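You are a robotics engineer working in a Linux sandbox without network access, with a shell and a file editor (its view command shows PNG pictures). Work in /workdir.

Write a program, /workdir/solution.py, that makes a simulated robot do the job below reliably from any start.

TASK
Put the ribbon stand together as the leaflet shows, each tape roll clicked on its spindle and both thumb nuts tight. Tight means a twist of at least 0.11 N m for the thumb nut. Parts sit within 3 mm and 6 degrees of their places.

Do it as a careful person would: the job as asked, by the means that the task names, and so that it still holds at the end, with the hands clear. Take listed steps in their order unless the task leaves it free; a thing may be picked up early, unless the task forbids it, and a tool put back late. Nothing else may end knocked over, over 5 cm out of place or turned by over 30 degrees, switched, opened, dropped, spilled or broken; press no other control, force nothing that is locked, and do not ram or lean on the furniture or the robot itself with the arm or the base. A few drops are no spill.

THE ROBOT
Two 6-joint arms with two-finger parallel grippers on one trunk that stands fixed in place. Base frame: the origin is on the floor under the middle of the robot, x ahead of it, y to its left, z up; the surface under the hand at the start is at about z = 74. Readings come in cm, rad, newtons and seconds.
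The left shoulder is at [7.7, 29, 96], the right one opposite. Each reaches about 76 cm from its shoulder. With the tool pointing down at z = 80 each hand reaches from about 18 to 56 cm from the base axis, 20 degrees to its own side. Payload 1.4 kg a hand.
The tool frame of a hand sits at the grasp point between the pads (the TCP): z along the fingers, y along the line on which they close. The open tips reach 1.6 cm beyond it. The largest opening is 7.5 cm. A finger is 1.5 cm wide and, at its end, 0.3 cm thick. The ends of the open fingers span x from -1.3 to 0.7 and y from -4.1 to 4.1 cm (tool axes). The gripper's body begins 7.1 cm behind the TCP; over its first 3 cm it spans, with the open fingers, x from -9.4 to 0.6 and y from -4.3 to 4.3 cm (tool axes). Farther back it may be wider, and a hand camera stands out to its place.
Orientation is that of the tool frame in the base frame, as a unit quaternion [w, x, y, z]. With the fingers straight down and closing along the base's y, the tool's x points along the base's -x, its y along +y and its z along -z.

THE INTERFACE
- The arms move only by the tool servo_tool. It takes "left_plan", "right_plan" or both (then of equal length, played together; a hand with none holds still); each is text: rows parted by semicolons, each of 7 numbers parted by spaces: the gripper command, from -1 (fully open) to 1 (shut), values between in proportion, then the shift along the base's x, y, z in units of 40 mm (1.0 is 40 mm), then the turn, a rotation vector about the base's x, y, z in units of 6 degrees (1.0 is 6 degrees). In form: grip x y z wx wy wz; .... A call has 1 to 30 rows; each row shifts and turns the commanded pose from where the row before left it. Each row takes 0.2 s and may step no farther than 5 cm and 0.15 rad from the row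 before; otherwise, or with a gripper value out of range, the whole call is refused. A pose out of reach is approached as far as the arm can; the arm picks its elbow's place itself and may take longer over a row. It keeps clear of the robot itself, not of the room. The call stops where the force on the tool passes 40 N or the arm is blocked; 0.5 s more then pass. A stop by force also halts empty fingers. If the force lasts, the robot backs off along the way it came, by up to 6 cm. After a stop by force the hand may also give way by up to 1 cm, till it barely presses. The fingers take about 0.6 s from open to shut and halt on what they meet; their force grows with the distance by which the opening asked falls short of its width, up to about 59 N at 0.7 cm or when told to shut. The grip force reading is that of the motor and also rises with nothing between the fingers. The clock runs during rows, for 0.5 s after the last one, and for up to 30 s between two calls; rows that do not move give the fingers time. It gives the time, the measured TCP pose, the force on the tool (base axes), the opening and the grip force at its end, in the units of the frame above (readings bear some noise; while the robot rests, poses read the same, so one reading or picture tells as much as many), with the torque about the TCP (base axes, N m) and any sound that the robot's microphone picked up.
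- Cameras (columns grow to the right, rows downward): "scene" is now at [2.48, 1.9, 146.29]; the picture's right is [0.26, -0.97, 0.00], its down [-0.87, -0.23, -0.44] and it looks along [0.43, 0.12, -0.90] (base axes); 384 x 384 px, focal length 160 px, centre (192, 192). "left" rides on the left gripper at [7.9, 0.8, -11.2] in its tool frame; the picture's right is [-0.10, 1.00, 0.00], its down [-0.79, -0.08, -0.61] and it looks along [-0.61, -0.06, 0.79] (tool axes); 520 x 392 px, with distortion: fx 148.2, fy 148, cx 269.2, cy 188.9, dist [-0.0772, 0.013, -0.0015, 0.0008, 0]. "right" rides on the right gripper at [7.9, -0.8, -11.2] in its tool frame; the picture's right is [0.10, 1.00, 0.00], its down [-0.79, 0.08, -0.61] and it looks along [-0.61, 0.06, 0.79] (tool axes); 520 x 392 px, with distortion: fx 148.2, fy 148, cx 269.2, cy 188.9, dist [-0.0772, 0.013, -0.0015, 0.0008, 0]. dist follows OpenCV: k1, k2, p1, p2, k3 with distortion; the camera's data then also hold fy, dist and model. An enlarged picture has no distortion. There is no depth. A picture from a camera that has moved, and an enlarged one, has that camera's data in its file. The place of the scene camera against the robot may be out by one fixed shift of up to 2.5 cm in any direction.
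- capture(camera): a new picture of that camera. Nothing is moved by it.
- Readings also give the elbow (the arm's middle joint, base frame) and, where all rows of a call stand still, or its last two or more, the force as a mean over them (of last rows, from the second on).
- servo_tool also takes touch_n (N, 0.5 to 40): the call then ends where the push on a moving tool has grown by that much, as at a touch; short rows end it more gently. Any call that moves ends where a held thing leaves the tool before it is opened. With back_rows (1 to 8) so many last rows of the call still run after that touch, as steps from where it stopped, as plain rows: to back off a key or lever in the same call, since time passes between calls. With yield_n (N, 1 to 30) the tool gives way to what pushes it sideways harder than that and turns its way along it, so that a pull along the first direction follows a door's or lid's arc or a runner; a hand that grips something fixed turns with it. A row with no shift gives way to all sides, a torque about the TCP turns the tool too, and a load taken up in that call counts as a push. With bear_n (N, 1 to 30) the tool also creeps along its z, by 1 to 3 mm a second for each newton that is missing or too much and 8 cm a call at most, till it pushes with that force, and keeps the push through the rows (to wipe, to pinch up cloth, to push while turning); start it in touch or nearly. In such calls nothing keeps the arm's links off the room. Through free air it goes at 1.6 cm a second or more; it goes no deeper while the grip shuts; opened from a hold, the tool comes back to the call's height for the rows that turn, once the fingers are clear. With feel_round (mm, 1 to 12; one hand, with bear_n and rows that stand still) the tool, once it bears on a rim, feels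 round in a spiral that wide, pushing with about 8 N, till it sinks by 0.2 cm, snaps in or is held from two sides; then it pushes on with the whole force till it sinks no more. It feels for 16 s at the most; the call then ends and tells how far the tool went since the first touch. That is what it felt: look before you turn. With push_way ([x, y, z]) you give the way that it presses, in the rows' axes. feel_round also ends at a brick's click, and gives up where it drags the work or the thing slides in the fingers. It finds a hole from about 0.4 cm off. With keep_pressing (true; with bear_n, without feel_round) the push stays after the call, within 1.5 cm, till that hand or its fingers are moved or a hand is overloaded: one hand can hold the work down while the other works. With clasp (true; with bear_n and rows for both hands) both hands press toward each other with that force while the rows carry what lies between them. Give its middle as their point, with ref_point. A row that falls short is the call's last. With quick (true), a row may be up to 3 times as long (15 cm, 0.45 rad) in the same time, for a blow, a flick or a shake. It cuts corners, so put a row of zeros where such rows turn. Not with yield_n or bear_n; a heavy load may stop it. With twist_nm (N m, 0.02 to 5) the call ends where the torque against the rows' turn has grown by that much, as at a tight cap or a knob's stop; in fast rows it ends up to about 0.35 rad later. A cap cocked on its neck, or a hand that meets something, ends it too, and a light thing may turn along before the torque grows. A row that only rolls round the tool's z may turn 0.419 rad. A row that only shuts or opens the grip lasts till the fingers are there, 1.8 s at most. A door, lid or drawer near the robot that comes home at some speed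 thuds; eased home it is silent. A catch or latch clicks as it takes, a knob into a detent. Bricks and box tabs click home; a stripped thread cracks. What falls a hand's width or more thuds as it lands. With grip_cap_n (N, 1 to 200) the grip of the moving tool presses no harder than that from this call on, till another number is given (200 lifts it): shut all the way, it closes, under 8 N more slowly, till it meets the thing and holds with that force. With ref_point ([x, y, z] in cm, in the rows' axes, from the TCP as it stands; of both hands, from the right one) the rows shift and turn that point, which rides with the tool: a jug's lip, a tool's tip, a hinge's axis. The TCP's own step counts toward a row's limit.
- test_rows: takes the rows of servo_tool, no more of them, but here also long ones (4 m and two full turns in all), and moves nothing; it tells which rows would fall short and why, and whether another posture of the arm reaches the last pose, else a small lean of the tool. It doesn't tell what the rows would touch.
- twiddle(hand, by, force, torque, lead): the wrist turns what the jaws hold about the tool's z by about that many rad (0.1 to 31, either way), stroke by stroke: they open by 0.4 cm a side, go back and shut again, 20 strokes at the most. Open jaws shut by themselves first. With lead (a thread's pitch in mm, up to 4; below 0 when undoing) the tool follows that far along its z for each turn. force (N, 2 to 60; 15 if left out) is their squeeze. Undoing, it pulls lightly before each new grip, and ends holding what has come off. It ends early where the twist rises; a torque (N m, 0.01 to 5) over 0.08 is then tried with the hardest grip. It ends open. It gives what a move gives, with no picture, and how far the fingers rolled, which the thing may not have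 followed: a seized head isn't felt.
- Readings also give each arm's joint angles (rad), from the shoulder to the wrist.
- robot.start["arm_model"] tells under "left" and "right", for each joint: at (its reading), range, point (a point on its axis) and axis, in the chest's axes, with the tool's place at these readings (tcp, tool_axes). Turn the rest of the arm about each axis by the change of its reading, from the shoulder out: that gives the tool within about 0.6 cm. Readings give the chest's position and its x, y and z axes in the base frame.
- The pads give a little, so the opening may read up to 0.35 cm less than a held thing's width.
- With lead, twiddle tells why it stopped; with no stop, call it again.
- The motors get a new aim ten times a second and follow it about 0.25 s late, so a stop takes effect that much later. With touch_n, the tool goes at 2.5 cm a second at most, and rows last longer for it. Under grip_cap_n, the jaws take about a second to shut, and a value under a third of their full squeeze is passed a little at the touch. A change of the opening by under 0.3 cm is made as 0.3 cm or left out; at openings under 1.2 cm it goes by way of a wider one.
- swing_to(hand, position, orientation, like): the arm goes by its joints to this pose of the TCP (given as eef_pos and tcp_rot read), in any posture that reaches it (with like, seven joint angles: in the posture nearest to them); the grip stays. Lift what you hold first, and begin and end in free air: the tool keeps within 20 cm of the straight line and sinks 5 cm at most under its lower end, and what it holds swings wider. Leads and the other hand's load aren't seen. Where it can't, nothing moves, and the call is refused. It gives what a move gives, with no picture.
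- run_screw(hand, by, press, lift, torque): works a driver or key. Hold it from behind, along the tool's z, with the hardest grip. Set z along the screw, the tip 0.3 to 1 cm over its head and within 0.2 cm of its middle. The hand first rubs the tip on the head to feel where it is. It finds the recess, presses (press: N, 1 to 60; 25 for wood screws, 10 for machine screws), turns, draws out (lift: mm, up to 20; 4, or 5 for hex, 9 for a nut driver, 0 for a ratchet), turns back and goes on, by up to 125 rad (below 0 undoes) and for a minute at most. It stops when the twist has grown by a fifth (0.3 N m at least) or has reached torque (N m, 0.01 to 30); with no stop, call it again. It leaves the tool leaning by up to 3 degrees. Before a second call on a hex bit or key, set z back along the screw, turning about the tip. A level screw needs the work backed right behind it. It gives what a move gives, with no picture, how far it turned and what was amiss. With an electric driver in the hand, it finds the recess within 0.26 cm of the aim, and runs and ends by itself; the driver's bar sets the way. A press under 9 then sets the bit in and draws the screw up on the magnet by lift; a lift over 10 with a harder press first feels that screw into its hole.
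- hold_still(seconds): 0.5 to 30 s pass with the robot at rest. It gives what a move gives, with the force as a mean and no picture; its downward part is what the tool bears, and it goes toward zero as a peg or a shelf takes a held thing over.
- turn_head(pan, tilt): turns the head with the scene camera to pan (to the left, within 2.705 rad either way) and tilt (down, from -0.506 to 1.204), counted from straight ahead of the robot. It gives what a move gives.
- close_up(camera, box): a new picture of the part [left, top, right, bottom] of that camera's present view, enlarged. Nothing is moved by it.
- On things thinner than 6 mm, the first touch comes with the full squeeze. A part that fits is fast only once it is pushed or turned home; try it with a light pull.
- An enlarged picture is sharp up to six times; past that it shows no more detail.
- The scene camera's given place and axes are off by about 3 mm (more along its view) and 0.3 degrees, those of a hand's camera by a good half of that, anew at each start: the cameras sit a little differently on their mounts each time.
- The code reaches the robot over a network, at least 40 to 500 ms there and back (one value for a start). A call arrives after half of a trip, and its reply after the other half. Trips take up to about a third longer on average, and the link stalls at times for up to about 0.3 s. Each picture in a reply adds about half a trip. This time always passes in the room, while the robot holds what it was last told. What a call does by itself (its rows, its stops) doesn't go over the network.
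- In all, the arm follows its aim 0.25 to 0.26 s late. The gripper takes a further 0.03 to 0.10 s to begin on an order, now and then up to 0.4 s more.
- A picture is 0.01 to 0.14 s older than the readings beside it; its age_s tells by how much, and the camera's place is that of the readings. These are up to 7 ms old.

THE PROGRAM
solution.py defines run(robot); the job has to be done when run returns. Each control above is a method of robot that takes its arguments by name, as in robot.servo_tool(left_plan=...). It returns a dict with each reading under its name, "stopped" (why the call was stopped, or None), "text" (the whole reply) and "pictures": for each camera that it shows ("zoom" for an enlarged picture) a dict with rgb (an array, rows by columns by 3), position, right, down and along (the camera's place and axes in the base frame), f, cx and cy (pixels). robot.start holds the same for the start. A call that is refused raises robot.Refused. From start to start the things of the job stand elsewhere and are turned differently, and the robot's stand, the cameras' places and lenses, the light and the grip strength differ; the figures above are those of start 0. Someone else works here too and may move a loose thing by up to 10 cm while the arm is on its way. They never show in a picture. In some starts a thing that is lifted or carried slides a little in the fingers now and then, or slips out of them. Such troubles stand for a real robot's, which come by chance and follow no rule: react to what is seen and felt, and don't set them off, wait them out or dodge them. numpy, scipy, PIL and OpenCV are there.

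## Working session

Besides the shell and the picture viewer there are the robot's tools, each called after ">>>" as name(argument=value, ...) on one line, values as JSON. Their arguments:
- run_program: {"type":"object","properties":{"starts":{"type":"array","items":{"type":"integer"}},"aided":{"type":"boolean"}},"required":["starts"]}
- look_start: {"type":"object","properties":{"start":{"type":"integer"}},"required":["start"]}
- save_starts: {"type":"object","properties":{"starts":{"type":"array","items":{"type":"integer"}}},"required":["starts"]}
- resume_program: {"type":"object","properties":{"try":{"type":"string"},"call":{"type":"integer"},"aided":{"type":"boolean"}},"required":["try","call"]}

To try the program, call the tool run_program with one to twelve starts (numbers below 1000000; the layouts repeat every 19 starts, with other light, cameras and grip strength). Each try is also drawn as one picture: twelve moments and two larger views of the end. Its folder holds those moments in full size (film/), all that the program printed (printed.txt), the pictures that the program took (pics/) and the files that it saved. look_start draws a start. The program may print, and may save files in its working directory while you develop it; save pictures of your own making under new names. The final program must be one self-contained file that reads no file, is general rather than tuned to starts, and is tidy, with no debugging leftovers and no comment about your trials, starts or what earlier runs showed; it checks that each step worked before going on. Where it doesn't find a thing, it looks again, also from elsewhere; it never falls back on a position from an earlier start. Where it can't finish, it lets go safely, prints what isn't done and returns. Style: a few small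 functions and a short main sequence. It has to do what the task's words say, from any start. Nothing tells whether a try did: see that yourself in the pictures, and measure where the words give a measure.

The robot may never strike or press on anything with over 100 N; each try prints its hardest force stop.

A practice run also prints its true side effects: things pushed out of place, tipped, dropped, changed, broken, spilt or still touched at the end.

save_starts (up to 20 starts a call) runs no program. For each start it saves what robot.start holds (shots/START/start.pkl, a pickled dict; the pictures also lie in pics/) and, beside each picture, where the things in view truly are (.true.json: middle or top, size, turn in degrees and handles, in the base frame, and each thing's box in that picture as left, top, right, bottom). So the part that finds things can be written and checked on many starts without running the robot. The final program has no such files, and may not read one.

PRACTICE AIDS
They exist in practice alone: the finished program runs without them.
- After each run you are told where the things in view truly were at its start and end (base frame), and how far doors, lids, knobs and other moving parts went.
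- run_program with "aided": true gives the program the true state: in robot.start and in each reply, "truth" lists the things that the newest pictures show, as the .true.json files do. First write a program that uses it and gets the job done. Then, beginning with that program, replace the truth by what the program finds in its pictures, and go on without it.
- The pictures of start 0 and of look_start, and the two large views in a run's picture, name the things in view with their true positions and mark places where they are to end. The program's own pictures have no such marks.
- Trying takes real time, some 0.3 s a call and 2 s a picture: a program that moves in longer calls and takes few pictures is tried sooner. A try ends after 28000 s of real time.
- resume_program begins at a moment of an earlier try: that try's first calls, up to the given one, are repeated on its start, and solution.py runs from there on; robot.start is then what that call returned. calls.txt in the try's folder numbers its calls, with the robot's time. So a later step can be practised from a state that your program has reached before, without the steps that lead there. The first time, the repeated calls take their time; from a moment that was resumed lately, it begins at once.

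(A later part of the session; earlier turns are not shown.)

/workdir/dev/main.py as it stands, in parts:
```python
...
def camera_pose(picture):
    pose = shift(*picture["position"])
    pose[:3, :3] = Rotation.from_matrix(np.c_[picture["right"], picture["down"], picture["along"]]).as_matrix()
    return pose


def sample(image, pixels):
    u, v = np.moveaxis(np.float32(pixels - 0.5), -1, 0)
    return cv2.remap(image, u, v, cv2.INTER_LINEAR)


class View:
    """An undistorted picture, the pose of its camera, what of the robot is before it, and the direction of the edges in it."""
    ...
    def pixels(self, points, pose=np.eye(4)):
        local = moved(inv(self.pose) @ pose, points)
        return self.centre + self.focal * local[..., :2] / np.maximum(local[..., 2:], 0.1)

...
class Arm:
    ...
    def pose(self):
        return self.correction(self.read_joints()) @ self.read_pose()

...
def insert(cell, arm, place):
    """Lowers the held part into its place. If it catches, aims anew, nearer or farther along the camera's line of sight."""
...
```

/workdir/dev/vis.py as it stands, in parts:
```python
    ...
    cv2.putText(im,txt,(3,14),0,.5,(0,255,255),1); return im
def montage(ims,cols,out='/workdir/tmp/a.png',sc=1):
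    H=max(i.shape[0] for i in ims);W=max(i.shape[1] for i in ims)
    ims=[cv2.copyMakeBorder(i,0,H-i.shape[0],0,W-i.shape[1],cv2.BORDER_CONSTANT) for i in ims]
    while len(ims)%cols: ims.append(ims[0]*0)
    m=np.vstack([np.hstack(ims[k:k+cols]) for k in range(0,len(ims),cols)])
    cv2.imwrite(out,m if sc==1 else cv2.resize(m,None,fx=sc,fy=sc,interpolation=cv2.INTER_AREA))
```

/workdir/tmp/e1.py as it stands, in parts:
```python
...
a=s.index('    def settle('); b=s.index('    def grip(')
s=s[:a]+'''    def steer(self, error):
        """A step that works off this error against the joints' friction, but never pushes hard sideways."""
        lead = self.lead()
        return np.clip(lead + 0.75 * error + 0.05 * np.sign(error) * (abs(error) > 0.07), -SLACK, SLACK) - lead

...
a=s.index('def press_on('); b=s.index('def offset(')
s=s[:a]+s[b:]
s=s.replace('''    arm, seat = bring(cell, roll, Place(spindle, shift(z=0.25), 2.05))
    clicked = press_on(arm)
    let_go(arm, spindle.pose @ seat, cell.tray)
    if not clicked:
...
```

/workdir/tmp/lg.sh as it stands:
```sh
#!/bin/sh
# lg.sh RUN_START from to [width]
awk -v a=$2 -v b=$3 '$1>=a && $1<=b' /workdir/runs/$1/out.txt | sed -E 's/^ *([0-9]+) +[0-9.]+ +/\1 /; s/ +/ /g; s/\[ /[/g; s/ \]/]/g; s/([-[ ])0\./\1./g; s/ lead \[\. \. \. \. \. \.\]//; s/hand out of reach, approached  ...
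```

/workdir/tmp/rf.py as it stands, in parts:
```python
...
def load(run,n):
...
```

```bash
cd /workdir && cat dev/src/5_plan.py; cat tmp/rf.py; cat dev/debug.py
```

```text
# ---------------------------------------------------------------- choosing grips and ways

Handling = namedtuple("Handling", "width grips turns rests")
Place = namedtuple("Place", "host pose entry leeway")
PITCHES = (0, 10, 20, 30, 38, 45, 50, 54, -12, -24)
ROUND, ONE_WAY = turn(Z, np.arange(0, 360, 15)), np.eye(4)[None]
HOVER, PARKING = 4.0, shift(22, -50, 100) @ turn(Z, 12) @ pointing_down()


def grips(points, yaws=(0,), pitches=PITCHES):
    """Poses of the tool in a part's frame that have the middle of the pads at these points."""
    return np.array([shift(*point) @ turn(Z, yaw) @ pointing_down(pitch) @ shift(-0.1, 0, -1.0)
                     for point in points for yaw in yaws for pitch in pitches])


def edgewise(width, thickness, places):
    """The handling of a plate that lies on either face, by its edges. A place is its x, its z and the tool's yaw."""
    poses = [shift(x, 0, z) @ turn(X, face) @ grips([(0, 0, 0.65 - thickness / 2)], (yaw,), (0, 10, 20, 30, -12))
             for x, z, yaw in places for face in (90, -90)]
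    return Handling(width, np.vstack(poses), ONE_WAY, [])


def facewise(thickness, points):
    """The handling of a plate that leans or stands on its head, by its faces and from any side."""
    return Handling(thickness, grips([(x, 0, z) for x, z in points], (0, 180), range(0, 360, 20)), ONE_WAY, [])


def sidewise(width, height):
    """The handlings of a disc that has tipped over, the one that brings it nearest to upright first."""
    return [Handling(width, grips([(0, 0, height)], pitches=[pitch]), ROUND, []) for pitch in (*range(45, 151, 15), *range(225, 301, 15))]


HANDLING = {
    "base": Handling(1.0, grips([(POSTS[0], ROW, 4.6)], (90, -90), PITCHES[:5]), ONE_WAY, [np.eye(4)]),
    "tray": Handling(0.0, None, ONE_WAY, [np.eye(4)]),
    "cheek": Handling(1.0, grips([(0.3, 0, 2.5)], (0, 180)), ONE_WAY, [shift(z=1.2)]),
    "bar": Handling(0.6, grips([(-1.8, 0, 2.4), (1.8, 0, 2.4)]), ROUND[::12], [np.eye(4)]),
    "roll": Handling(5.8, grips([(0, 0, 1.15)]), ROUND, [np.eye(4)]),
    "reel": Handling(5.8, grips([(0, 0, 0.95)], pitches=(45, 50, 65, 78, 90, 102, 115, 130, -60, -70, -80, -90, -102, -115, -135)), ROUND,
                     [shift(z=2.9) @ turn(Y, 90) @ shift(z=-0.95)]),
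    "spool": Handling(5.7, grips([(0, 0, 1.3)]), ROUND, [np.eye(4)]),
    "ring": Handling(4.0, grips([(0, 0, 0.75)]), ROUND, [np.eye(4)]),
    "nut": Handling(2.9, grips([(0, 0, 1.05)]), ROUND, [np.eye(4)]),
}
RESCUES = {
    "cheek": [edgewise(4.3, 1.0, [(-5.6, 2.15, 0), (-5.6, 2.15, 180)]),
              edgewise(6.3, 1.0, [(x, 1.95, yaw) for x in (0.3, 2.3) for yaw in (0, 180)]),
              facewise(1.0, [(-5.6, 2.6), (-5.6, 0.9), (3.6, 2.6), (3.6, 0.9), (0.3, 4.0), (0, 0)])],
    "bar": [edgewise(3.0, 0.6, [(1.8, 1.5, 0), (-1.8, 1.5, 180)]), edgewise(3.0, 0.6, [(1.8, 1.5, 180), (-1.8, 1.5, 0)]),
            facewise(0.6, [(-4.2, 2.0), (-1.8, 0.8), (1.8, 0.8), (4.2, 2.0)])],
    "roll": [*sidewise(5.8, 0.95), Handling(1.9, grips([(-0.2, y, 1.55) for y in (-1.95, 1.95)], pitches=(10, 20, 30)), ROUND, [])],
    "reel": [Handling(5.8, grips([(0, 0, 0.95)], pitches=(0, 15, 30, -12, 165, 180, 192)), ROUND, [])],
    "spool": sidewise(5.7, 1.1),
    "ring": sidewise(4.0, 0.4),
    "nut": sidewise(2.9, 0.75),
}


def handling(part):
    return part.rescue or HANDLING[part.kind]


def opening_for(width):
    return min(width + 1.8, WIDE_OPEN)


def hand_balls(arm, opening):
    """Balls that cover the camera, its line of sight, the gripper's body and the fingers: middles in the tool frame, radii."""
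    balls = [(8.1, arm.eye[Y, 3], -11.4, 1.8), (4, 0, -12.5, 1.2), (6.3, 0, -8.3, 0.3), (5, 0, -6, 0.1), (-4.4, 0, -13, 3.3)]
    balls += [(x, y, -8.6, 2.2) for x in (-7.6, -4.4, -1.2) for y in (-2.7, 0, 2.7)]
    for share in (0, 0.05, 0.11, 0.18, 0.26, 0.36, 0.48, 0.62, 0.8, 1):
        z, radius = 1.4 - 8 * share, 0.2 + share
        balls += [(x, side * (opening / 2 + radius), z, radius) for side in (-1, 1)
                  for x in (0.7 - radius, 1.06 * z - 2.2 + 1.4 * radius)]
    balls += [(1.06 * z - 1.6, side * (opening / 2 + 0.3), z, 0.4) for side in (-1, 1) for z in np.arange(-7.0, -2, 0.9)]
    return np.array(balls)


def hand_points(arm, tool, opening):
    """Points all over the hand at this pose."""
    balls, sides = np.delete(hand_balls(arm, opening), (2, 3), 0), np.vstack([np.eye(3), -np.eye(3)])
    return moved(tool, (balls[:, None, :3] + balls[:, None, 3:] * sides).reshape(-1, 3))


def room(arm, joints, balls, obstacles, floor=TABLE):
    """How far the hand and the wrist stay from the obstacles, the floor and the guard zone round the robot's plate."""
    wrist = moved(arm.forward(joints, 4, shift(z=7.4)), np.array([(0, 0, 0), (-6.5, 0, 0), (0, 0, -7.4)]))
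    points = np.concatenate([moved(arm.forward(joints), balls[:, :3]), wrist], -2)
    distances = np.minimum(obstacles.query(points, distance_upper_bound=7)[0], points[..., Z] - floor)
    as_read = moved(arm.forward(joints - arm.offsets), balls[4:, :3])
    guard = norm((as_read[..., ::2] - PLATE_POINTS[-1, ::2]).clip(0), axis=-1) - balls[4:, 3] - 0.8
    return np.minimum((distances - np.r_[balls[:, 3], 4.0, 4.5, 4.5]).min(-1), guard.min(-1))


def reach(arm, tools):
    """From 0 for poses of the tool at or beyond a joint's limit to 1 for those well within all, with the elbow well bent."""
    joints = arm.inverse(tools)
    within = np.clip((np.minimum(joints - LIMITS[0], LIMITS[1] - joints).min(-1) - 2) / 14, 0, 1)
    for posture in arm.barred:
        within *= np.clip(norm(joints - posture, axis=-1) / 50, 0.3, 1) ** 2
    return np.sqrt(within) * np.clip((joints[..., ELBOW] - 27) / 28, 0, 1)


def rate(arm, part, tools, lift, obstacles=None):
    """From 0 to 1, how well the arm can hold the part with the tool at these poses, and lift it from there."""
    ratings = np.where(tools[..., Z, Z] < -0.57, (1 - 1.5 * (1 + tools[..., Z, Z])) * (1 - abs(tools[..., Z, Y])), 0)
    for height in (0, lift):
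        ratings[ratings > 0] *= np.sqrt(reach(arm, shift(z=height) @ tools[ratings > 0]))
    if obstacles:
        joints = arm.inverse(shift(z=0.4) @ tools[ratings > 0])
        ratings[ratings > 0] *= np.sqrt(np.clip(room(arm, joints, hand_balls(arm, opening_for(handling(part).width)), obstacles) - 0.25, 0, 1.2) / 1.2)
    return ratings


def rate_grips(cell, part, poses, lift, obstacles=None, usable=True):
    """The rating for each pose of the part, each arm and each usable grip, at the best of the part's like turns."""
    _, all_grips, turns, _ = handling(part)
    ratings = np.zeros((len(poses), 2, len(all_grips)))
    for k, (arm, some) in enumerate(zip(cell.arms, np.broadcast_to(usable, ratings.shape[1:]))):
        tools = poses[:, None, None] @ turns[:, None] @ all_grips[some]
        ratings[:, k, some] = rate(arm, part, tools, lift, obstacles).max(1) * (arm.load is None)
    return ratings


def access(cell, part):
    """The rating of the best grip on the part where it is."""
    return rate_grips(cell, part, shift(z=cell.variety) @ part.pose[None], 3, cell.obstacles(part)).max()


def rescue_for(cell, part):
    """Another handling for a part that has fallen over, or that the usual grips can hardly get at. Else None."""
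    def worth(rescue):
        part.rescue = rescue
        rating, part.rescue = access(cell, part), None
        return min(rating if rescue else 3 * rating, 0.15)

    usual = [None] if part.pose[Z, Z] > 0.72 or part.kind == "reel" else []
    return max(usual + RESCUES[part.kind], key=worth)


def best_turn(cell, arm, part, pose, grip, lift):
    """Of the poses that are the same as this one for the part, the one that suits this grip best."""
    poses = pose @ handling(part).turns
    for height in (0, 0.5, 1.0):
        ratings = rate(arm, part, shift(z=height) @ poses @ grip, lift, cell.obstacles(part))
        if ratings.max() > 0:
            return poses[np.argmax(cell.varied(ratings))]
    raise Failed(f"the {arm.side} hand can't get there with the {part.name}")


def best_grip(cell, part, poses):
    """The arm and the grip that serve best at all these poses of the part."""
    ratings = cell.varied(rate_grips(cell, part, shift(z=cell.variety) @ np.array(poses), 2, cell.obstacles(part)).prod(0))
    if ratings.max() == 0:
        raise Failed(f"no hand can get at the {part.name}")
    arm, grip = np.unravel_index(ratings.argmax(), ratings.shape)
    return cell.arms[arm], handling(part).grips[grip]


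def spots(cell, part, rests, count, keep_out=False):
    """Some poses in which the part could rest on the table, clear of all else."""
    free = cell.table & ~grown(cell.footprints(part) | keep_out, 1.5) & (GRID[..., X] > 24) & (abs(GRID[..., Y] - 5) < 45)
    poses = shift(*cell.random.choice(GRID[free], 8 * count)[:, :2].T, TABLE) @ \
        turn(Z, cell.random.uniform(0, 360, 8 * count)) @ cell.random.choice(rests, 8 * count)
    inside = free[tuple(np.moveaxis(cells(moved(poses, thinned(part.cloud(), 1.5))), -1, 0))].all(1)
    return poses[inside][:count]


def route(cell, part, goal, entry, keep_out=None):
    """Chooses an arm and a grip, and a spot for a change of grip if no one grip serves from here to the goal."""
    obstacles, spot = cell.obstacles(part), None
    here = cell.varied(rate_grips(cell, part, shift(z=cell.variety) @ part.pose[None], 3, obstacles)[0])
    there = rate_grips(cell, part, goal[None], entry + 1, obstacles)[0]
    ratings = here * there
    if ratings.max() < 0.12 or keep_out is not None:
        poses = spots(cell, part, handling(part).rests, 400, False if keep_out is None else keep_out)
        first = here * rate_grips(cell, part, poses, 3, obstacles, here > 0.5 * here.max())
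        order = np.argsort(-first.max((1, 2)))[:150]
        poses, first = poses[order], first[order]
        second = (there * rate_grips(cell, part, poses, 3, obstacles, there > 0.5 * there.max())).max((1, 2))
        worth = first.max((1, 2)) * (second + 0.001)
        if len(poses) and (keep_out is not None or 0.7 * worth.max() > ratings.max()):
            spot, ratings = poses[worth.argmax()], first[worth.argmax()]
    if ratings.max() == 0:
        raise Failed(f"no hand can get at the {part.name}")
    arm, grip = np.unravel_index(ratings.argmax(), ratings.shape)
    cell.note = here.max(), there.max(), ratings.max(), None if spot is None else second[worth.argmax()]  #DEV
    return cell.arms[arm], handling(part).grips[grip], spot


def travel(cell, arm, goal):
    """Takes the tool to the goal: up as far as needed, across, and down."""
    if not cell.other(arm).load:
        park(cell, cell.other(arm))
    cross(cell, arm, goal)


def parked(arm):
    return norm(between(arm.pose(), arm.mirror @ PARKING @ arm.mirror)[:3]) < 5


def park(cell, arm):
    if not parked(arm):
        cross(cell, arm, arm.mirror @ PARKING @ arm.mirror)


def cross(cell, arm, goal):
    balls, obstacles, ways = hand_balls(arm, opening_for(arm.width) if arm.load else arm.opening), cell.obstacles(arm.load), []
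    if arm.load:
        balls = np.vstack([balls, [(*point, 0.3) for point in moved(arm.hold, thinned(arm.load.cloud(), 1.2))]])
    for level in np.arange(TABLE + 6, TABLE + 30, 1.5):
        ends = [arm.inverse(shift(z=max(level - pose[Z, 3], 0)) @ pose) for pose in (arm.pose(), goal)]
        ways.append((min(room(arm, np.linspace(*ends, 40), balls, obstacles, TABLE + 1.5).min(), 1.6) - 0.02 * level, ends))
    for joints in (*best(ways)[1], arm.inverse(goal)):
        if abs(joints - arm.joints()).max() > 1.5:
            arm.glide(joints)
    if norm(between(arm.pose(), goal)[:3]) > 10:
        raise Failed(f"the {arm.side} arm can't get through")
"""helpers to reload saved fits"""
import sys,pickle,glob; sys.path.insert(0,'/workdir/dev')
import main as M
from main import *
np.set_printoptions(precision=2,suppress=True,linewidth=200)
def mk(t):
    p=Part(t[0],t[1],''); p.pose=t[2]
    for r in t[3]: mk(r).ride_on(p)
    return p
def load(run,n):
    d=pickle.load(open(glob.glob(f'/workdir/runs/{run}*')[0]+f'/ov/{n:04d}.pkl','rb'))
    d['views']=[View(dict(rgb=cv2.imdecode(b,1),f=f,cx=c[0],cy=c[1]),P) for b,P,f,c in d['views']]
    d['part']=mk(d['part']); d['others']=[(Prism(o,l,h,f),q) for o,l,h,f,q in d['others']]
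    F=d.get('fingers')
    if F is None:
        tool=min((a for a,l in d['arms']),key=lambda a:norm(a[:3,3]-d['views'][0].pose[:3,3])); held=[l for a,l in d['arms'] if l]
        w=HANDLING[d['part'].kind].width-.1 if held else None
        F=[tool@shift(y=s*(w/2+.55)) for s in(-1,1)] if held else []
    for v in d['views']: v.blinds=v.blinds[:1]+[(FINGER,q) for q in F]
    return d
def draw(v,part,m,others=(),k=2,crop=None):
    im=cv2.resize(np.uint8(np.clip(v.rgb[...,::-1]*1.4,0,255)),None,fx=k,fy=k,interpolation=cv2.INTER_CUBIC)
    e=v.visible(part.edges(),m,part.solids(m)+list(others)); px=v.pixels(e[:,0],m)*k
    for u,w in px-.5: cv2.circle(im,(int(u*4),int(w*4)),3,(0,255,0),-1,cv2.LINE_8,2)
    if crop:
        c=np.clip(px.mean(0).astype(int),crop,np.array(im.shape[1::-1])-crop); im=im[c[1]-crop:c[1]+crop,c[0]-crop:c[0]+crop]
    return im


# ================================================================ DEBUG HOOKS (never in the final file)
import os as _os, pickle as _pk, time as _tm, traceback as _tb
np.set_printoptions(precision=2, suppress=True, linewidth=200)
class _D: n=0; link=None; cell=None; f=None; fits=0; depth=0; step=0; skip=0; truth={}; quiet=False
def log(*a):
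    t=_D.link.readings['t'] if _D.link else 0
    print(f'{_D.n:4d} {t:6.1f} '+'  '*_D.depth,*a,file=_D.f,flush=True)
_call=Link.call
def _c(self,name,**kw):
    _D.link=self; r=_call(self,name,**kw); _D.n+=1
    if r.get('stopped'): log('STOPPED',name,r['stopped'][:150])
    if r.get('heard'): log('HEARD',r['heard'])
    if ('short' in r.get('text','') and _D.n>getattr(_D,'tn',-9)+8 and not setattr(_D,'tn',_D.n)) or 'limit' in r.get('text',''): log('TEXT',[l for l in r['text'].split('\n') if ('short' in l or 'limit' in l) and 'truth' not in l][:2])
    if r.get('truth') and name in('capture','close_up'): _D.truth=r['truth']
    return r
Link.call=_c
def _truth(part,pose):
    key={'reel':'roll'}.get(part.kind,part.kind); c=moved(pose,CLOUDS['roll' if part.kind=='reel' else part.kind]); c=(c.min(0)+c.max(0))/2
    if part.kind in('cheek','base'): c=(pose@{'cheek':[-.9,0,1.95,1],'base':[0,0,4.3,1]}[part.kind])[:3]
    T=[t for t in _D.truth if key in t['name'] and (key!='base' or 'cheek' not in t['name'])]
    if not T: return ''
    t=min(T,key=lambda t:norm(t['centre']-c))
    return f"| true {t['centre']} y{t['yaw']:.0f} t{t['tilt']} err {c-t['centre']}" if norm(t['centre']-c)<6 else ''
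_fit=fit
def fit(views,part,pose,spread,others=()):
    m,share=_fit(views,part,pose,spread,others)
    if views[0].pose[2,3]<130 and not _D.quiet:
        _D.fits+=1; ims=[]
        for v in views:
            im=np.uint8(np.clip(v.rgb[...,::-1]*1.25,0,255)).copy(); e=v.visible(part.edges(),m,part.solids(m)+list(others))
            for u,w in v.pixels(e[:,0],m)-.5: cv2.circle(im,(int(u*4),int(w*4)),2,(0,255,0),-1,cv2.LINE_8,2)
            ims.append(im)
        cv2.putText(ims[0],f'{_D.fits} {part.name} {share:.2f}',(3,14),0,.5,(0,255,255),1); cv2.imwrite(f'ov/{_D.fits:04d}.jpg',np.hstack(ims))
        _pk.dump(dict(views=[(cv2.imencode('.png',np.uint8(v.rgb))[1],v.pose,v.focal,v.centre) for v in views],fingers=[q for p,q in views[0].blinds[1:3]],blinds=[[(p.outline,p.low,p.high,p.frame,q) for p,q in v.blinds] for v in views],part=_ps(part),pose=pose,spread=spread,m=m,share=share,truth=_D.truth,
            others=[(p.outline,p.low,p.high,p.frame,q) for p,q in others],arms=[(a.pose(),a.load is part) for a in _D.cell.arms]),open(f'ov/{_D.fits:04d}.pkl','wb'))
        log(f'fit#{_D.fits} {part.name} {share:.2f} d',between(pose,m),_truth(part,m))
    return m,share
def _ps(p): return (p.name,p.kind,p.pose,[_ps(r) for r in p.riders])
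def _wrap(name,show=lambda a,r:'',owner=None,enter=True):
    f=getattr(owner,name) if owner else globals()[name]
    def g(*a,**k):
        if enter: log(name,*[getattr(x,'name',getattr(x,'side','')) for x in a])
        _D.depth+=1; n0=_D.n
        try: r=f(*a,**k)
        finally: _D.depth-=1
        s=show(a,r)
        if s: log(name,f'[{_D.n-n0}]',s)
        return r
    setattr(owner,name,g) if owner else globals().__setitem__(name,g)
def _at(arm):
    P=arm.pose(); return f"{P[:3,3]} yaw {heading(P@turn(Y,180)):.0f} tilt {np.degrees(np.arccos(min(1,-P[2,2]))):.0f} F{arm.reading('force')}"
_wrap('route',lambda a,r:f"{a[1].name} {r[0].side} spot {None if r[2] is None else r[2][:2,3]} {np.array(a[0].note[:3])} {a[0].note[3]}",enter=False)
_wrap('pick',lambda a,r:f"{_at(a[1])} w {a[1].reading('grip_width')}")
for _n in('put_down','insert','carry_base','tighten','recover'): _wrap(_n)
_wrap('take_stock',lambda a,r:' '.join(f"{p.name}{p.pose[:2,3].round(1)}{'' if p.found else '?'}" for p in a[0].on_table())+f" yaw {heading(a[0].base.pose):.1f}")
_wrap('calibrate',lambda a,r:f"{[(x.offsets,between(np.eye(4),x.mount)) for x in a[0].arms]} head {between(np.eye(4),a[0].head_error)} base {a[0].base.pose[:2,3]} {heading(a[0].base.pose):.1f} res {abs(a[0].note).max(1)}")
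_wrap('base_site',lambda a,r:f"{r[0][:2,3]} {heading(r[0]):.0f} {[p.name for p in r[2]]} cost {a[0].note:.1f}",enter=False)
_wrap('offset',lambda a,r:f"{a[2].name} [{r:.2f} 0]",enter=False)
for _n in('hunt','hold_out','withdraw','set_aside'): _wrap(_n)
_wg=Glimpse.weigh
def _r(self,*a):
    _D.quiet=True
    try: return _wg(self,*a)
    finally: _D.quiet=False
Glimpse.weigh=_r
def recognised(gl,part,best):
    n=_D.fits+1
    for g in gl[:4]: pose=g.weigh(best[0][1],.4)[1]; fit(g.survey.views[1:],part,pose,np.eye(6)*1e-4,g.solids)
    if not best: return
    pose=max(best,key=lambda e:e[0])[1]
    log('RECOG',part.name,'q',np.round([q for q,_ in best],1),'#%d'%n,part.middle(pose).round(1),'tilt %.0f'%np.degrees(np.arccos(np.clip(pose[2,2],-1,1))))
    _pk.dump(dict(gl=[([(cv2.imencode('.png',np.uint8(v.rgb))[1],v.pose,v.focal,v.centre) for v in g.survey.views],[q for p,q in g.survey.views[0].blinds[1:]]) for g in gl],table=_D.cell.table,part=part.name,cell=[(p.kind,p.pose,p.found,p.host and p.host.name) for p in _parts(_D.cell)],truth=_D.truth),open(f'ov/rec{n:04d}.pkl','wb'))
_R=np.random.default_rng(int(_os.getcwd().split('start')[-1]) if 'start' in _os.getcwd() else 0); _dropped=set(); _DROPS=eval(open('/workdir/dev/DROPS').read()) if _os.path.exists('/workdir/dev/DROPS') else {}; _cross=cross
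def cross(cell,arm,goal):
    key=arm.load and (arm.load.name,arm.load.kind)
    if _DROPS and key and key not in _dropped and not _dropped.add(key) and _R.uniform()<_DROPS.get(arm.load.kind,0):
        u=_R.choice([0,.3,.6,.8,1,1]); start=arm.pose(); g=stepped(start,u*between(start,goal)); g[2,3]=max(goal[2,3],start[2,3])+_R.uniform(0,3)*(u<1)
        if u: _cross(cell,arm,g)
        arm.grip(7.5); arm.grip(0); log('DROPPED',arm.load.name,u,arm.pose()[:3,3]); raise Failed('test drop')
    _cross(cell,arm,goal)
_wrap('wiggle',lambda a,r:f"{a[3]} sank {r:.2f} err {between(a[0].pose(),a[1])} lead {a[0].lead().round(1)}",owner=Arm,enter=False)
if _os.path.exists('/workdir/dev/NONUTS'): tighten=lambda cell,nut:None
_wrap('roll_tool',lambda a,r:f"{a[1]:.0f} {_at(a[0])} T{a[0].reading('ft_torque')} w{a[0].reading('grip_width')}" if a[1]>0 else '',enter=False)
_wrap('lower',lambda a,r:f"left {r:.2f} err {between(a[0].pose(),a[1])} F{a[0].reading('force')} lead {a[0].lead().round(1)}",owner=Arm,enter=False)
_wrap('cross',lambda a,r:f"{a[1].side} err {between(a[1].pose(),a[2])} q {a[1].joints().round()} lead {a[1].lead().round(1)}",enter=False)
_mh=measure_hold
def measure_hold(arm,view,slack):
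    h=arm.hold; r=_mh(arm,view,slack); d=between(arm.pose()@h,arm.pose()@arm.hold)
    if norm(d[:3])>.5 or norm(d[3:5])>6: log('SLID',arm.load.name,d.round(1))
    return r
def _parts(c): return [c.base,c.tray,*c.rolls,*c.spools,*c.nuts,*c.cheeks,c.bar,*c.rings,*c.spindles]
def _save(c):
    _pk.dump(dict(n=_D.n,step=_D.step,arms=[(a.offsets,a.mount,a.opening,a.command) for a in c.arms],rest=(c.head_error,c.fixed,c.table),
        parts=[(p.kind,p.pose,p.found,p.host and p.host.name) for p in _parts(c)]),open(f'st/{_D.n}.pkl','wb'))
def _load(c,path):
    s=_pk.load(open(path,'rb')); _D.skip=s['step']; _D.n=s['n']; c.head_error,c.fixed,c.table=s['rest']; N={p.name:p for p in _parts(c)}
    for a,v in zip(c.arms,s['arms']): a.offsets,a.mount,a.opening,a.command=v
    for p,(k,pose,f,h) in zip(_parts(c),s['parts']): p.kind,p.pose,p.found=k,pose,f; p.ride_on(N.get(h))
_persist=persist
class _Stop(BaseException): pass
def persist(cell,step,*a):
    if _D.cell is None:
        _D.cell=cell
        if RESUME:
            _load(cell,RESUME)
            if 'pictures' in cell.link.robot.start: pass
    _D.step+=1
    if _D.step<_D.skip: return True
    if STEPS and _D.step>STEPS: raise _Stop()
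    _save(cell); log('=====',_D.step,step.__name__,*[getattr(x,'name','') for x in a],'real %.0f'%(_tm.time()-_D.t0))
    return _persist(cell,step,*a)
_run=run
def run(robot):
    _D.f=open('out.txt','w'); _D.t0=_tm.time(); _os.makedirs('ov',exist_ok=True); _os.makedirs('st',exist_ok=True)
    if RESUME:
        s=_pk.load(open(_os.path.dirname(RESUME)+'/start.pkl','rb')); robot.start['pictures']=s['pictures']; eyes=s['eyes']; init=Arm.__init__
        def _i(self,link,side): init(self,link,side); self.eye=eyes[side]
        Arm.__init__=_i
    c=Cell(robot); _pk.dump(dict(pictures=robot.start['pictures'],eyes={a.side:a.eye for a in c.arms}),open('st/start.pkl','wb'))
    try: _run(robot)
    except _Stop: pass
    except Exception: log('CRASH',_tb.format_exc()); print('CRASH')
    try:
        c=_D.cell; seen={}
        for q in [p.pose[:3,3] for p in c.nuts]+[c.base.pose[:3,3]]:
            eye=c.head_error@camera_pose(c.link.call('capture',camera='scene')['pictures']['scene'])
            for rad in(3,16):
                c.link.zoom('scene',eye,q,rad)
                for t in _D.truth: seen[(t['name'],tuple(t['centre']))]=t
        _pk.dump(list(seen.values()),open('st/end.pkl','wb'))
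    except Exception: log('endcheck',_tb.format_exc())
    log('END real %.0f'%(_tm.time()-_D.t0))
_aim=aim
def aim(cell,arm,host,seat,host_pose,slack):
    seen=_aim(cell,arm,host,seat,host_pose,slack); _D.last=(cell,arm,host,seat,seen)
    log('AIM',arm.load.name,'off',between(seen@seat,arm.pose()@arm.hold)); return seen
```

```bash
cd /workdir && cat dev/src/4_survey.py
```

```text
# ---------------------------------------------------------------- finding things on the table

CELL = 1 / 3
GRID = np.stack(np.meshgrid(np.arange(10, 90, CELL), np.arange(-55, 65, CELL), TABLE + 2, indexing="ij"), -1)[:, :, 0]
WITHIN_REACH = norm(abs(GRID[..., :2]) - (6, 30), axis=2) < 76
HUES = {"blue": (221, 10), "wood": (30, 8), "yellow": (46, 8), "pink": (336, 12), "purple": (267, 15), "teal": (185, 15),
        "red": (2, 11), "green": (128, 25)}
ANY_ATTITUDE = np.array([turn(Z, yaw) @ turn(Y, pitch) @ turn(X, roll)
                         for yaw in range(0, 360, 15) for pitch in (-20, 0, 20) for roll in range(-180, 180, 15)])
ANY_AXIS = np.array([turn(Z, yaw) @ turn(X, tilt) for tilt in (0, 15, 35, 60, 90, 120, 165, 180)
                     for yaw in np.linspace(0, 360, 1 + int(20 * np.sin(np.radians(tilt))), endpoint=False)])
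DISCS = ("roll", "reel", "spindle", "spool", "ring", "nut")


def cells(points):
    return np.clip(np.rint((points[..., :2] - GRID[0, 0, :2]) / CELL), 0, np.array(GRID.shape[:2]) - 1).astype(np.int32)


def covered(points):
    """The cells of the grid that lie among these points, seen from above."""
    return cv2.fillConvexPoly(np.zeros(GRID.shape[:2], np.uint8), cv2.convexHull(cells(points)[:, ::-1].copy()), 1) > 0


def depth(mask):
    """How far each cell lies inside the mask."""
    return CELL * cv2.distanceTransform(np.uint8(mask), cv2.DIST_L2, 5)


def grown(mask, by):
    return depth(~mask) <= by


def on_table(part, pose, sideways, about):
    """A source of doubt for a part that may have slid and turned where it stands."""
    if part.kind in DISCS and abs(pose[Z, Z]) > 0.9:
        about = 15 if part.kind == "nut" else 0
    return shift(*pose[:3, 3]), (sideways, sideways, 0, 0, 0, about)


class Survey:
    """The table as seen from above, pieced together from the pictures of one camera."""

    def __init__(self, views):
        self.views, self.taken, image = views, np.zeros(GRID.shape[:2], bool), np.zeros(GRID.shape, np.float32)
        for view in views:
            pixels = view.pixels(GRID)
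            image = np.where(view.shows(pixels, 1)[..., None], sample(view.rgb, pixels), image)
        near = np.vstack([image[(abs(GRID[..., :2] - (42, 15)) < 24).all(-1) & image.any(-1)], np.float32((255, 255, 255))])
        grey = np.median(near[(np.ptp(near, axis=1) < 0.3 * near.max(1)) & (near.max(1) > 0.7 * np.percentile(near, 85))], 0)
        self.hue, self.saturation, self.value = cv2.split(cv2.cvtColor(image / grey, cv2.COLOR_RGB2HSV))
        self.bare = (self.saturation < 0.25) & (self.value > 0.55)

    def coloured(self, colour):
        if colour == "black":
            return (self.saturation < 0.4) & (self.value < 0.42) & (self.value > 0)
        hue, tolerance = HUES[colour]
        return (abs((self.hue - hue + 180) % 360 - 180) < tolerance) & (self.saturation > 0.3) & (self.value > 0.25)

    def shadow(self, part, pose):
        """The cells where the part shows if it stands at this pose."""
        eye, points = self.views[0].pose[:3, 3], moved(pose, part.cloud())
        return covered(eye + (points - eye) * (GRID[0, 0, Z] - eye[Z]) / (points[:, Z:] - eye[Z]))

    def claim(self, part):
        self.taken |= grown(self.shadow(part, part.pose), 0.5)

    def matches(self, part, mask, attitudes):
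        """For each attitude of the part, where its outline best matches the mask, and how well."""
        middle = GRID[len(GRID) // 2, GRID.shape[1] // 2] * (1, 1, 0)
        for attitude in attitudes:
            points = moved(attitude, part.cloud())
            reach = int((abs(points[:, :2]).max() + 2.5) / CELL)
            window = tuple(slice(centre - reach, centre + reach + 1) for centre in cells(middle))
            apart = depth(~covered(points + middle)[window])
            inside, round_it = (np.float32(zone / zone.sum()) for zone in (apart == 0, (apart > 0.9) & (apart < 2.2)))
            score = cv2.filter2D(np.float32(mask), -1, inside - round_it) + \
                cv2.filter2D(np.float32(self.bare | self.taken) - 1, -1, 0.5 * round_it)
            yield score.max(), shift(*GRID.reshape(-1, 3)[score.argmax(), :2]) @ attitude

    def check(self, part, pose, slack=0.15):
        """Fits the part near this pose. Gives its pose and the share of its edges that were found."""
        spread = doubt(pose, (self.views[0].pose, (slack,) * 3 + (0.1,) * 3), on_table(part, pose, 0.7, 8))
        measured, share = fit(self.views[1:] or self.views, part, pose, spread)
        return levelled(pose, measured), share

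    def find(self, part, attitudes, slack=0.15):
        """Looks for the part by its colour and checks it by its edges. Gives its pose or None."""
        mask, found = self.coloured(part.colour) & ~self.taken, [(1.1, None)]
        for _ in range(3):
            matches = ranked(self.matches(part, mask, attitudes))[:4]
            for score, pose in matches:
                pose, share = self.check(part, pose, slack)
                found.append((share + score if score > 0.15 else 0, pose))
            if best(found)[0] > 1.3:
                break
            mask &= ~grown(self.shadow(part, matches[0][1]), 1)
        self.quality = np.round([q for q, _ in found[1:]], 2), round(float(score), 2)  #DEV
        return best(found)[1]

    def foreign(self):
        """The cells that show coloured things or printed paper which are no part of the job."""
        others = ~grown(self.taken, 1) & (GRID[..., X] > 21)
        printed = grown((cv2.morphologyEx(self.value, cv2.MORPH_GRADIENT, np.ones((3, 3))) > 0.4) & others, 2.5) & (self.value > 1.2)
        odd = (printed | (self.saturation > 0.33) & (self.value > 0.4) & ~self.coloured("wood")) & others
        return grown(depth(grown(odd, 2)) > 4.5, 2.5)

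    def strangers(self):
        """Points on the foreign things, which are taken to rise steeply from their outlines."""
        odd = self.foreign()
        return np.dstack([GRID[..., :2], TABLE + np.minimum(2 + 2 * depth(odd), 28)])[::2, ::2][odd[::2, ::2]]

    def table_top(self):
        """The cells where a thing can be put down once the parts are out of the way."""
        top = depth(grown(depth(self.bare | self.taken) > 0.7, 1.2)) > 2.2
        return top & ~grown(self.foreign(), 1.5)


class Glimpse:
    """What a survey shows of a lost part: the patches of its colour that the known parts don't explain."""

    def __init__(self, survey, part, cell):
        self.survey, self.part, self.explained = survey, part, np.zeros_like(survey.taken)
        self.solids = [solid for other in cell.on_table() if other.found for solid in other.solids(other.pose)]
        self.eye = survey.views[0].pose[:3, 3]
        for other in cell.known():
            if other.colour == part.colour:
                self.explained |= grown(survey.shadow(other, other.pose), 0.4)
        for prism, place in survey.views[0].blinds:
            hidden = prism.hides(moved(inv(place), self.eye[None])[0], moved(inv(place), GRID.reshape(-1, 3)))
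            self.explained |= grown(hidden.reshape(self.explained.shape), 0.4)
        count, labels = cv2.connectedComponents(np.uint8(grown(depth(survey.coloured(part.colour) & ~self.explained) > 0.4, 0.8)))
        patches, table = [depth(labels == k) > 0.4 for k in range(1, count)], grown(cell.table, 3) & WITHIN_REACH
        self.patches = [covered(GRID[patch]) for patch in patches
                        if 1.5 < patch.sum() * CELL ** 2 < 8 * part.size() ** 2 and table[patch].any()]

    def nearest(self, point):
        """The patches, from the one that is nearest to where this point shows."""
        return sorted(self.patches, key=lambda patch: norm(self.behind(patch, point[Z]) - point))

    def behind(self, patch, height):
        """The point at this height that shows in the middle of the patch."""
        ray = GRID[patch].mean(0) - self.eye
        return self.eye + ray * (height - self.eye[Z]) / ray[Z]

    def overlap(self, pose, patches):
        shadow = self.survey.shadow(self.part, pose)
        return max([np.count_nonzero(shadow & patch) / np.count_nonzero(shadow & ~self.explained | patch) for patch in patches] + [0])

    def weigh(self, pose, slack):
        """Fits the part near this pose. Gives how well its edges and its outline then match, and the pose."""
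        part, view = self.part, self.survey.views[-1]
        for scale in (slack, 0.4):
            middle = shift(*part.middle(pose))
            sight = middle @ screw(np.r_[0, 0, 0, Rotation.align_vectors(middle[:3, 3] - self.eye, (0, 0, 1))[0].as_rotvec(degrees=True)])
            pose, share = fit([view], part, pose, doubt(pose, (sight, scale * np.array([0.6, 0.6, 1.2, 9, 9, 9]))), self.solids)
        sunk = max(TABLE - 0.5 - moved(pose, CLOUDS[part.kind])[:, Z].min(), 0)
        bore_shows = part.kind == "nut" and pose[:3, Z] @ (pose[:3, 3] - self.eye) > 0  # all edges of its top also fit its underside
        return share + self.overlap(pose, self.patches) - 0.3 * sunk + 0.15 * bore_shows, pose

    def guesses(self, patch):
        """The weighed poses, in any attitude, in which the part explains this patch best."""
        part, poses = self.part, []
        attitudes = ANY_AXIS[(ANY_AXIS[:, Z, Z] > -0.1) | (part.kind in ("reel", "nut"))] if part.kind in DISCS else ANY_ATTITUDE
        for attitude in attitudes @ shift(*-part.middle(np.eye(4))):
            heights = np.array([0, 2, 4, 6, 8]) + TABLE - moved(attitude, CLOUDS[part.kind])[:, Z].min()
            tries = [shift(*self.behind(patch, height)) @ attitude for height in heights]
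            poses.append(best((self.overlap(pose, [patch]), pose) for pose in tries))
        return ranked(self.weigh(pose, 1) for _, pose in ranked(poses)[:50])[:5]
```

```bash
cd /workdir && cat > tmp/t12.py <<'E'
import sys; sys.path.insert(0,'/workdir/tmp')
from rf import *
L={201:[(0,276),(519,170)],207:[(0,225),(519,254)],213:[(0,285),(519,192)]}
for n,pts in L.items():
    d=load('057_start548',n); v=d['views'][0]; print(n,'eye',v.pose[:3,3],'tool',[a[:3,3] for a,l in d['arms']],'part',d['m'][:3,3])
    for u,w in pts:
        r=v.pose[:3,:3]@np.r_[(np.array([u,w])-v.centre)/v.focal,1]
        print('   ',[ (v.pose[:3,3]+r*(z-v.pose[2,3])/r[2]).round(2) for z in (85.3,86,87)])
E
python3 tmp/t12.py; sh tmp/lg.sh 057_start548 895 1020 200 | head -120
```

```text
201 eye [16.37 22.82 90.47] tool [array([20.05, 23.92, 77.21]), array([ 21.92, -50.03, 100.19])] part [20.01 24.38 74.  ]
    [array([17.7 , 20.79, 85.3 ]), array([17.52, 21.07, 86.  ]), array([17.27, 21.46, 87.  ])]
    [array([17.84, 25.91, 85.3 ]), array([17.64, 25.49, 86.  ]), array([17.36, 24.89, 87.  ])]
207 eye [15.2  24.46 93.65] tool [array([20.48, 24.17, 80.95]), array([ 21.91, -50.03, 100.19])] part [19.94 24.21 73.89]
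    [array([17.76, 20.88, 85.3 ]), array([17.54, 21.18, 86.  ]), array([17.24, 21.61, 87.  ])]
    [array([17.89, 27.67, 85.3 ]), array([17.66, 27.4 , 86.  ]), array([17.34, 27.02, 87.  ])]
213 eye [15.13 25.39 93.98] tool [array([20.24, 23.93, 81.3 ]), array([ 21.91, -50.03, 100.19])] part [19.84 24.18 74.09]
    [array([17.72, 20.97, 85.3 ]), array([17.51, 21.33, 86.  ]), array([17.21, 21.83, 87.  ])]
    [array([17.9 , 28.04, 85.3 ]), array([17.67, 27.83, 86.  ]), array([17.36, 27.52, 87.  ])]
896 STOPPED servo_tool stopped in row 7 (left hand): the torque grew by the amount asked; the commanded pose is now the measured one
896 roll_tool [1] 68 [40.43 11.48 83.63] yaw 54 tilt 0 F[2.3 .1 .4] T[-.2 -.14 -.15] w2.89
898 ===== 17 install nut 2 real 1269
898 FAILED no hand can get at the nut 2 
898 recover 
900 take_stock 
901 cross [1] left err [-.4 .12 -.36 .27 -.01 .21] q [-43. 2. 97. 81. 90. -55.]
908 hunt nut 2
909 cross [1] left err [.29 .09 -.22 -.23 -.23 .03] q [-45. 5. 111. 71. 63. -103.]
912 cross [1] left err [-.1 -.27 -.01 .71 .16 .08] q [-8. -15. 137. 50. 66. -71.]
915 cross [1] left err [.3 .19 .19 .26 -.3 .08] q [. 18. 97. 74. 94. -25.]
918 cross [1] left err [-.2 -.07 -.02 -.58 -.6 .01] q [9. -3. 126. 59. 89. 43.]
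920 fit#196 nut 2 .93 d [. . -. -. . -.] 
920 fit#197 nut 2 .93 d [-. . -. -. . -.] 
920 fit#198 nut 2 .95 d [. -. -. . . -.] 
920 fit#199 nut 2 .79 d [-. -. -. . . .] 
920 RECOG nut 2 q [1.9 1.9 1.8 1.8] #196 [20.1 24.4 74.6] tilt 11
920 take_stock [20] base[40.3 13.2] tray[36. -13.9] nut 2[20.1 24.5] yaw -99.2
920 route [0] nut 2 left spot None [.24 1. .21] None
920 pick left nut 2 
922 cross [2] left err [.18 .25 -.12 -.11 -.46 .51] q [24. 22. 130. 50. 93. 19.]
923 fit#200 nut 2 .66 d [-.07 -.08 .07 -.35 -.13 .89] 
927 lower [4] left -.09 err [.31 -.11 .09 -.35 -.57 -.15] F[-.9 1.2 .3] lead [.1 -.2 .1 -.3 -.6 .]
928 fit#201 nut 2 .29 d [-.07 -.07 .13 -.02 . 1.24] 
928 fit#202 nut 2 .30 d [-.07 -.07 .13 -.01 -.01 1.21] 
928 FAILED the nut 2 is not where it was 
928 recover 
930 take_stock 
933 cross [3] left err [.04 -.03 -.13 .14 -.04 .21] q [-43. 2. 98. 80. 90. -56.]
940 hunt nut 2
941 cross [1] left err [.07 -.25 .01 -.24 .15 -.48] q [-51. 9. 108. 74. 59. -111.]
944 cross [1] left err [. -.23 .07 .81 .17 .04] q [-22. -19. 134. 61. 60. -81.]
947 cross [1] left err [.08 .19 .02 .08 -.35 .13] q [34. 9. 106. 67. 92. -50.]
950 cross [1] left err [.05 .02 .08 .04 -.85 .14] q [42. -4. 124. 55. 111. 75.]
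952 fit#203 nut 2 .91 d [. -. . . -. .] 
952 fit#204 nut 2 .93 d [-. . -. -. -. .] 
952 fit#205 nut 2 .91 d [. . -. -. . -.] 
952 fit#206 nut 2 .78 d [-. . . -. -. .] 
952 RECOG nut 2 q [1.9 1.7 1.7 1.6] #203 [20. 24.1 74.8] tilt 1
952 take_stock [22] base[40.3 13.2] tray[36. -13.9] nut 2[20. 24.1] yaw -99.2
952 route [0] nut 2 left spot None [.57 1. .55] None
952 pick left nut 2 
954 cross [2] left err [-.14 -.01 -.01 -.15 -.35 -.01] q [12. 11. 139. 41. 86. 19.]
955 fit#207 nut 2 .18 d [-.09 .14 -.04 .03 .02 .6] 
955 fit#208 nut 2 .07 d [2.68 2.23 .07 .05 -.1 -5.93] 
955 FAILED the nut 2 is not where it was 
955 recover 
957 take_stock 
959 cross [2] left err [-.08 -.29 -.08 .38 .03 -.13] q [-44. 2. 97. 80. 90. -56.]
966 hunt nut 2
967 cross [1] left err [-. .06 -.37 -.45 .1 -.31] q [-46. 4. 106. 79. 57. -107.]
970 cross [1] left err [-.09 .1 .36 .64 -.32 .35] q [23. -13. 129. 65. 93. -71.]
973 cross [1] left err [.3 -.26 -.03 -.27 -.21 -.35] q [50. 14. 111. 61. 97. -49.]
976 cross [1] left err [-.06 .19 .08 -.65 -.38 .53] q [17. 15. 103. 65. 86. 56.]
978 fit#209 nut 2 .94 d [. -. . . . .] 
978 fit#210 nut 2 .95 d [. -. -. . . -.] 
978 fit#211 nut 2 .95 d [. . . -. . .] 
978 fit#212 nut 2 .96 d [-. -. . . -. -.] 
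978 RECOG nut 2 q [1.9 1.9 1.8 1.8] #209 [20. 24.1 74.9] tilt 1
978 take_stock [21] base[40.3 13.2] tray[36. -13.9] nut 2[20. 24.1] yaw -99.2
978 route [0] nut 2 left spot None [.22 1. .21] None
978 pick left nut 2 
980 cross [2] left err [.04 .12 -.25 -.08 .14 -.07] q [18. 11. 138. 43. 88. 10.]
981 fit#213 nut 2 .18 d [-.11 .09 .05 .05 . -.17] 
981 fit#214 nut 2 .27 d [2.17 1.05 1.38 -.05 .07 5.35] 
981 FAILED the nut 2 is not where it was 
981 recover 
983 take_stock 
985 cross [2] left err [-.25 .21 -.14 -.12 .5 -.25] q [-43. 1. 99. 80. 90. -55.]
992 hunt nut 2
993 cross [1] left err [-.01 -.23 -.23 -.29 -.53 -.4] q [-43. 2. 114. 68. 64. -98.]
997 cross [2] left err [.13 .25 .06 .12 -.35 -.29] q [-6. -17. 138. 58. 61. -86.]
1000 cross [1] left err [-.22 -.14 .05 .39 -.13 -.2] q [44. 12. 99. 76. 96. -40.]
1003 cross [1] left err [-.04 .08 .07 -.35 -.85 .44] q [-15. 4. 109. 75. 92. -10.]
1005 fit#215 nut 2 .91 d [-. -. . . . .] 
1005 fit#216 nut 2 .93 d [-. . . -. -. .] 
1005 fit#217 nut 2 .98 d [. . -. -. . -.] 
1005 fit#218 nut 2 .95 d [. . -. -. . .] 
1005 RECOG nut 2 q [1.9 1.9 1.9 1.8] #215 [19.9 24.2 74.9] tilt 1
1005 take_stock [22] base[40.3 13.2] tray[36. -13.9] nut 2[19.9 24.2] yaw -99.2
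1005 route [0] nut 2 left spot None [.53 1. .46] None
1005 pick left nut 2 
1007 cross [2] left err [-.1 .13 -.05 -.08 -.27 -.32] q [16. 25. 128. 52. 86. 8.]
1008 fit#219 nut 2 .98 d [.01 -.05 -.15 -.04 -.66 .52] 
1011 lower [3] left -.06 err [.24 -.18 .06 -.07 -.46 -.17] F[-2.3 -.2 .7] lead [.3 -.2 .2 .4 -.7 -.1]
1012 fit#220 nut 2 .97 d [.01 .04 -.01 -.01 .13 -.2] 
1015 lower [3] left -.05 err [.29 -.05 .05 -.21 -.31 .] F[. -.1 1.2] lead [.4 -.3 .2 .2 -.5 .1]
1016 pick [11] [20.15 24.18 75.75] yaw -7 tilt 25 F[-.9 -.2 -.1] w 2.89
1016 insert left 
1020 cross [3] left err [-.19 .19 -.14 .07 .4 .41] q [53. 35. 91. 53. 115. -91.]
```

```bash
cd /workdir && ls shots | tr '\n' ' '; ls runs/057_start548 runs/057_start548/pics | head -30; cat tmp/sv.py
```

```text
0 1 10 11 12 13 14 15 16 17 18 2 3 4 5 6 7 8 9 runs/057_start548:
calls.txt
film
film.png
out.txt
ov
pics
printed.txt
solution.py
st

runs/057_start548/pics:
000_left.json
000_left.png
000_right.json
000_right.png
000_scene.json
000_scene.png
005_scene.json
005_scene.png
006_zoom.json
006_zoom.png
007_zoom.json
007_zoom.png
008_zoom.json
008_zoom.png
009_zoom.json
009_zoom.png
010_zoom.json
010_zoom.png
import sys,pickle,time; sys.path.insert(0,'/workdir/dev')
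import main; from main import *; from vis import *
np.set_printoptions(precision=2,suppress=True,linewidth=170)
def load(k):
    L=pickle.load(open((f'/workdir/runs/005_start{k}' if k<10 else f'/workdir/runs/008_start{k}')+'/log.pkl','rb'))
    T=[]
    for e in L:
        for t in e['truth']:
            if not any(t['name']==u['name'] and norm(np.subtract(t['centre'],u['centre']))<1 for u in T): T.append(t)
    return [View(e['pic'],camera_pose(e['pic'])) for e in [L[0]]+L[2:8]],T
def tp(t,z): return shift(*t['centre'][:2],z)@turn(Z,t['yaw'])
def corrected(k):
    V,T=load(k); base=Part('base','base','blue'); B=tp(T[0],74)
    M=Survey(V).find(base,shift(z=74)@turn(Z,np.arange(0,360,6)),1.2)
    for v in V: v.pose=B@inv(M)@v.pose
    base.pose=B; return V,T,base,M
```

```bash
cd /workdir && cat > tmp/t13.py <<'E'
import sys,json,glob; sys.path.insert(0,'/workdir/dev')
from main import *
rows=[]
for r in sys.argv[1:]:
    p=json.load(open(f'/workdir/runs/{r}/pics/005_scene.json')); p['rgb']=cv2.imread(f'/workdir/runs/{r}/pics/005_scene.png')
    v=View(p,camera_pose(p))
    G=np.stack(np.meshgrid(np.arange(26,2,-.1),np.arange(55,-55,-.1),85.3,indexing='ij'),-1)[:,:,0]
    im=np.uint8(np.clip(sample(v.rgb,v.pixels(G))*1.5,0,255)); 
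    for x in (16.5,): im[int((26-x)*10),::6]=(0,255,0)
    cv2.putText(im,r+' '+str(np.round(p['position'],1)),(3,14),0,.5,(0,255,255),1); rows.append(im)
cv2.imwrite('/workdir/tmp/a.png',np.vstack(rows))
E
python3 tmp/t13.py 057_start548 057_start541 057_start545 057_start550
```

```text
(no output)
```

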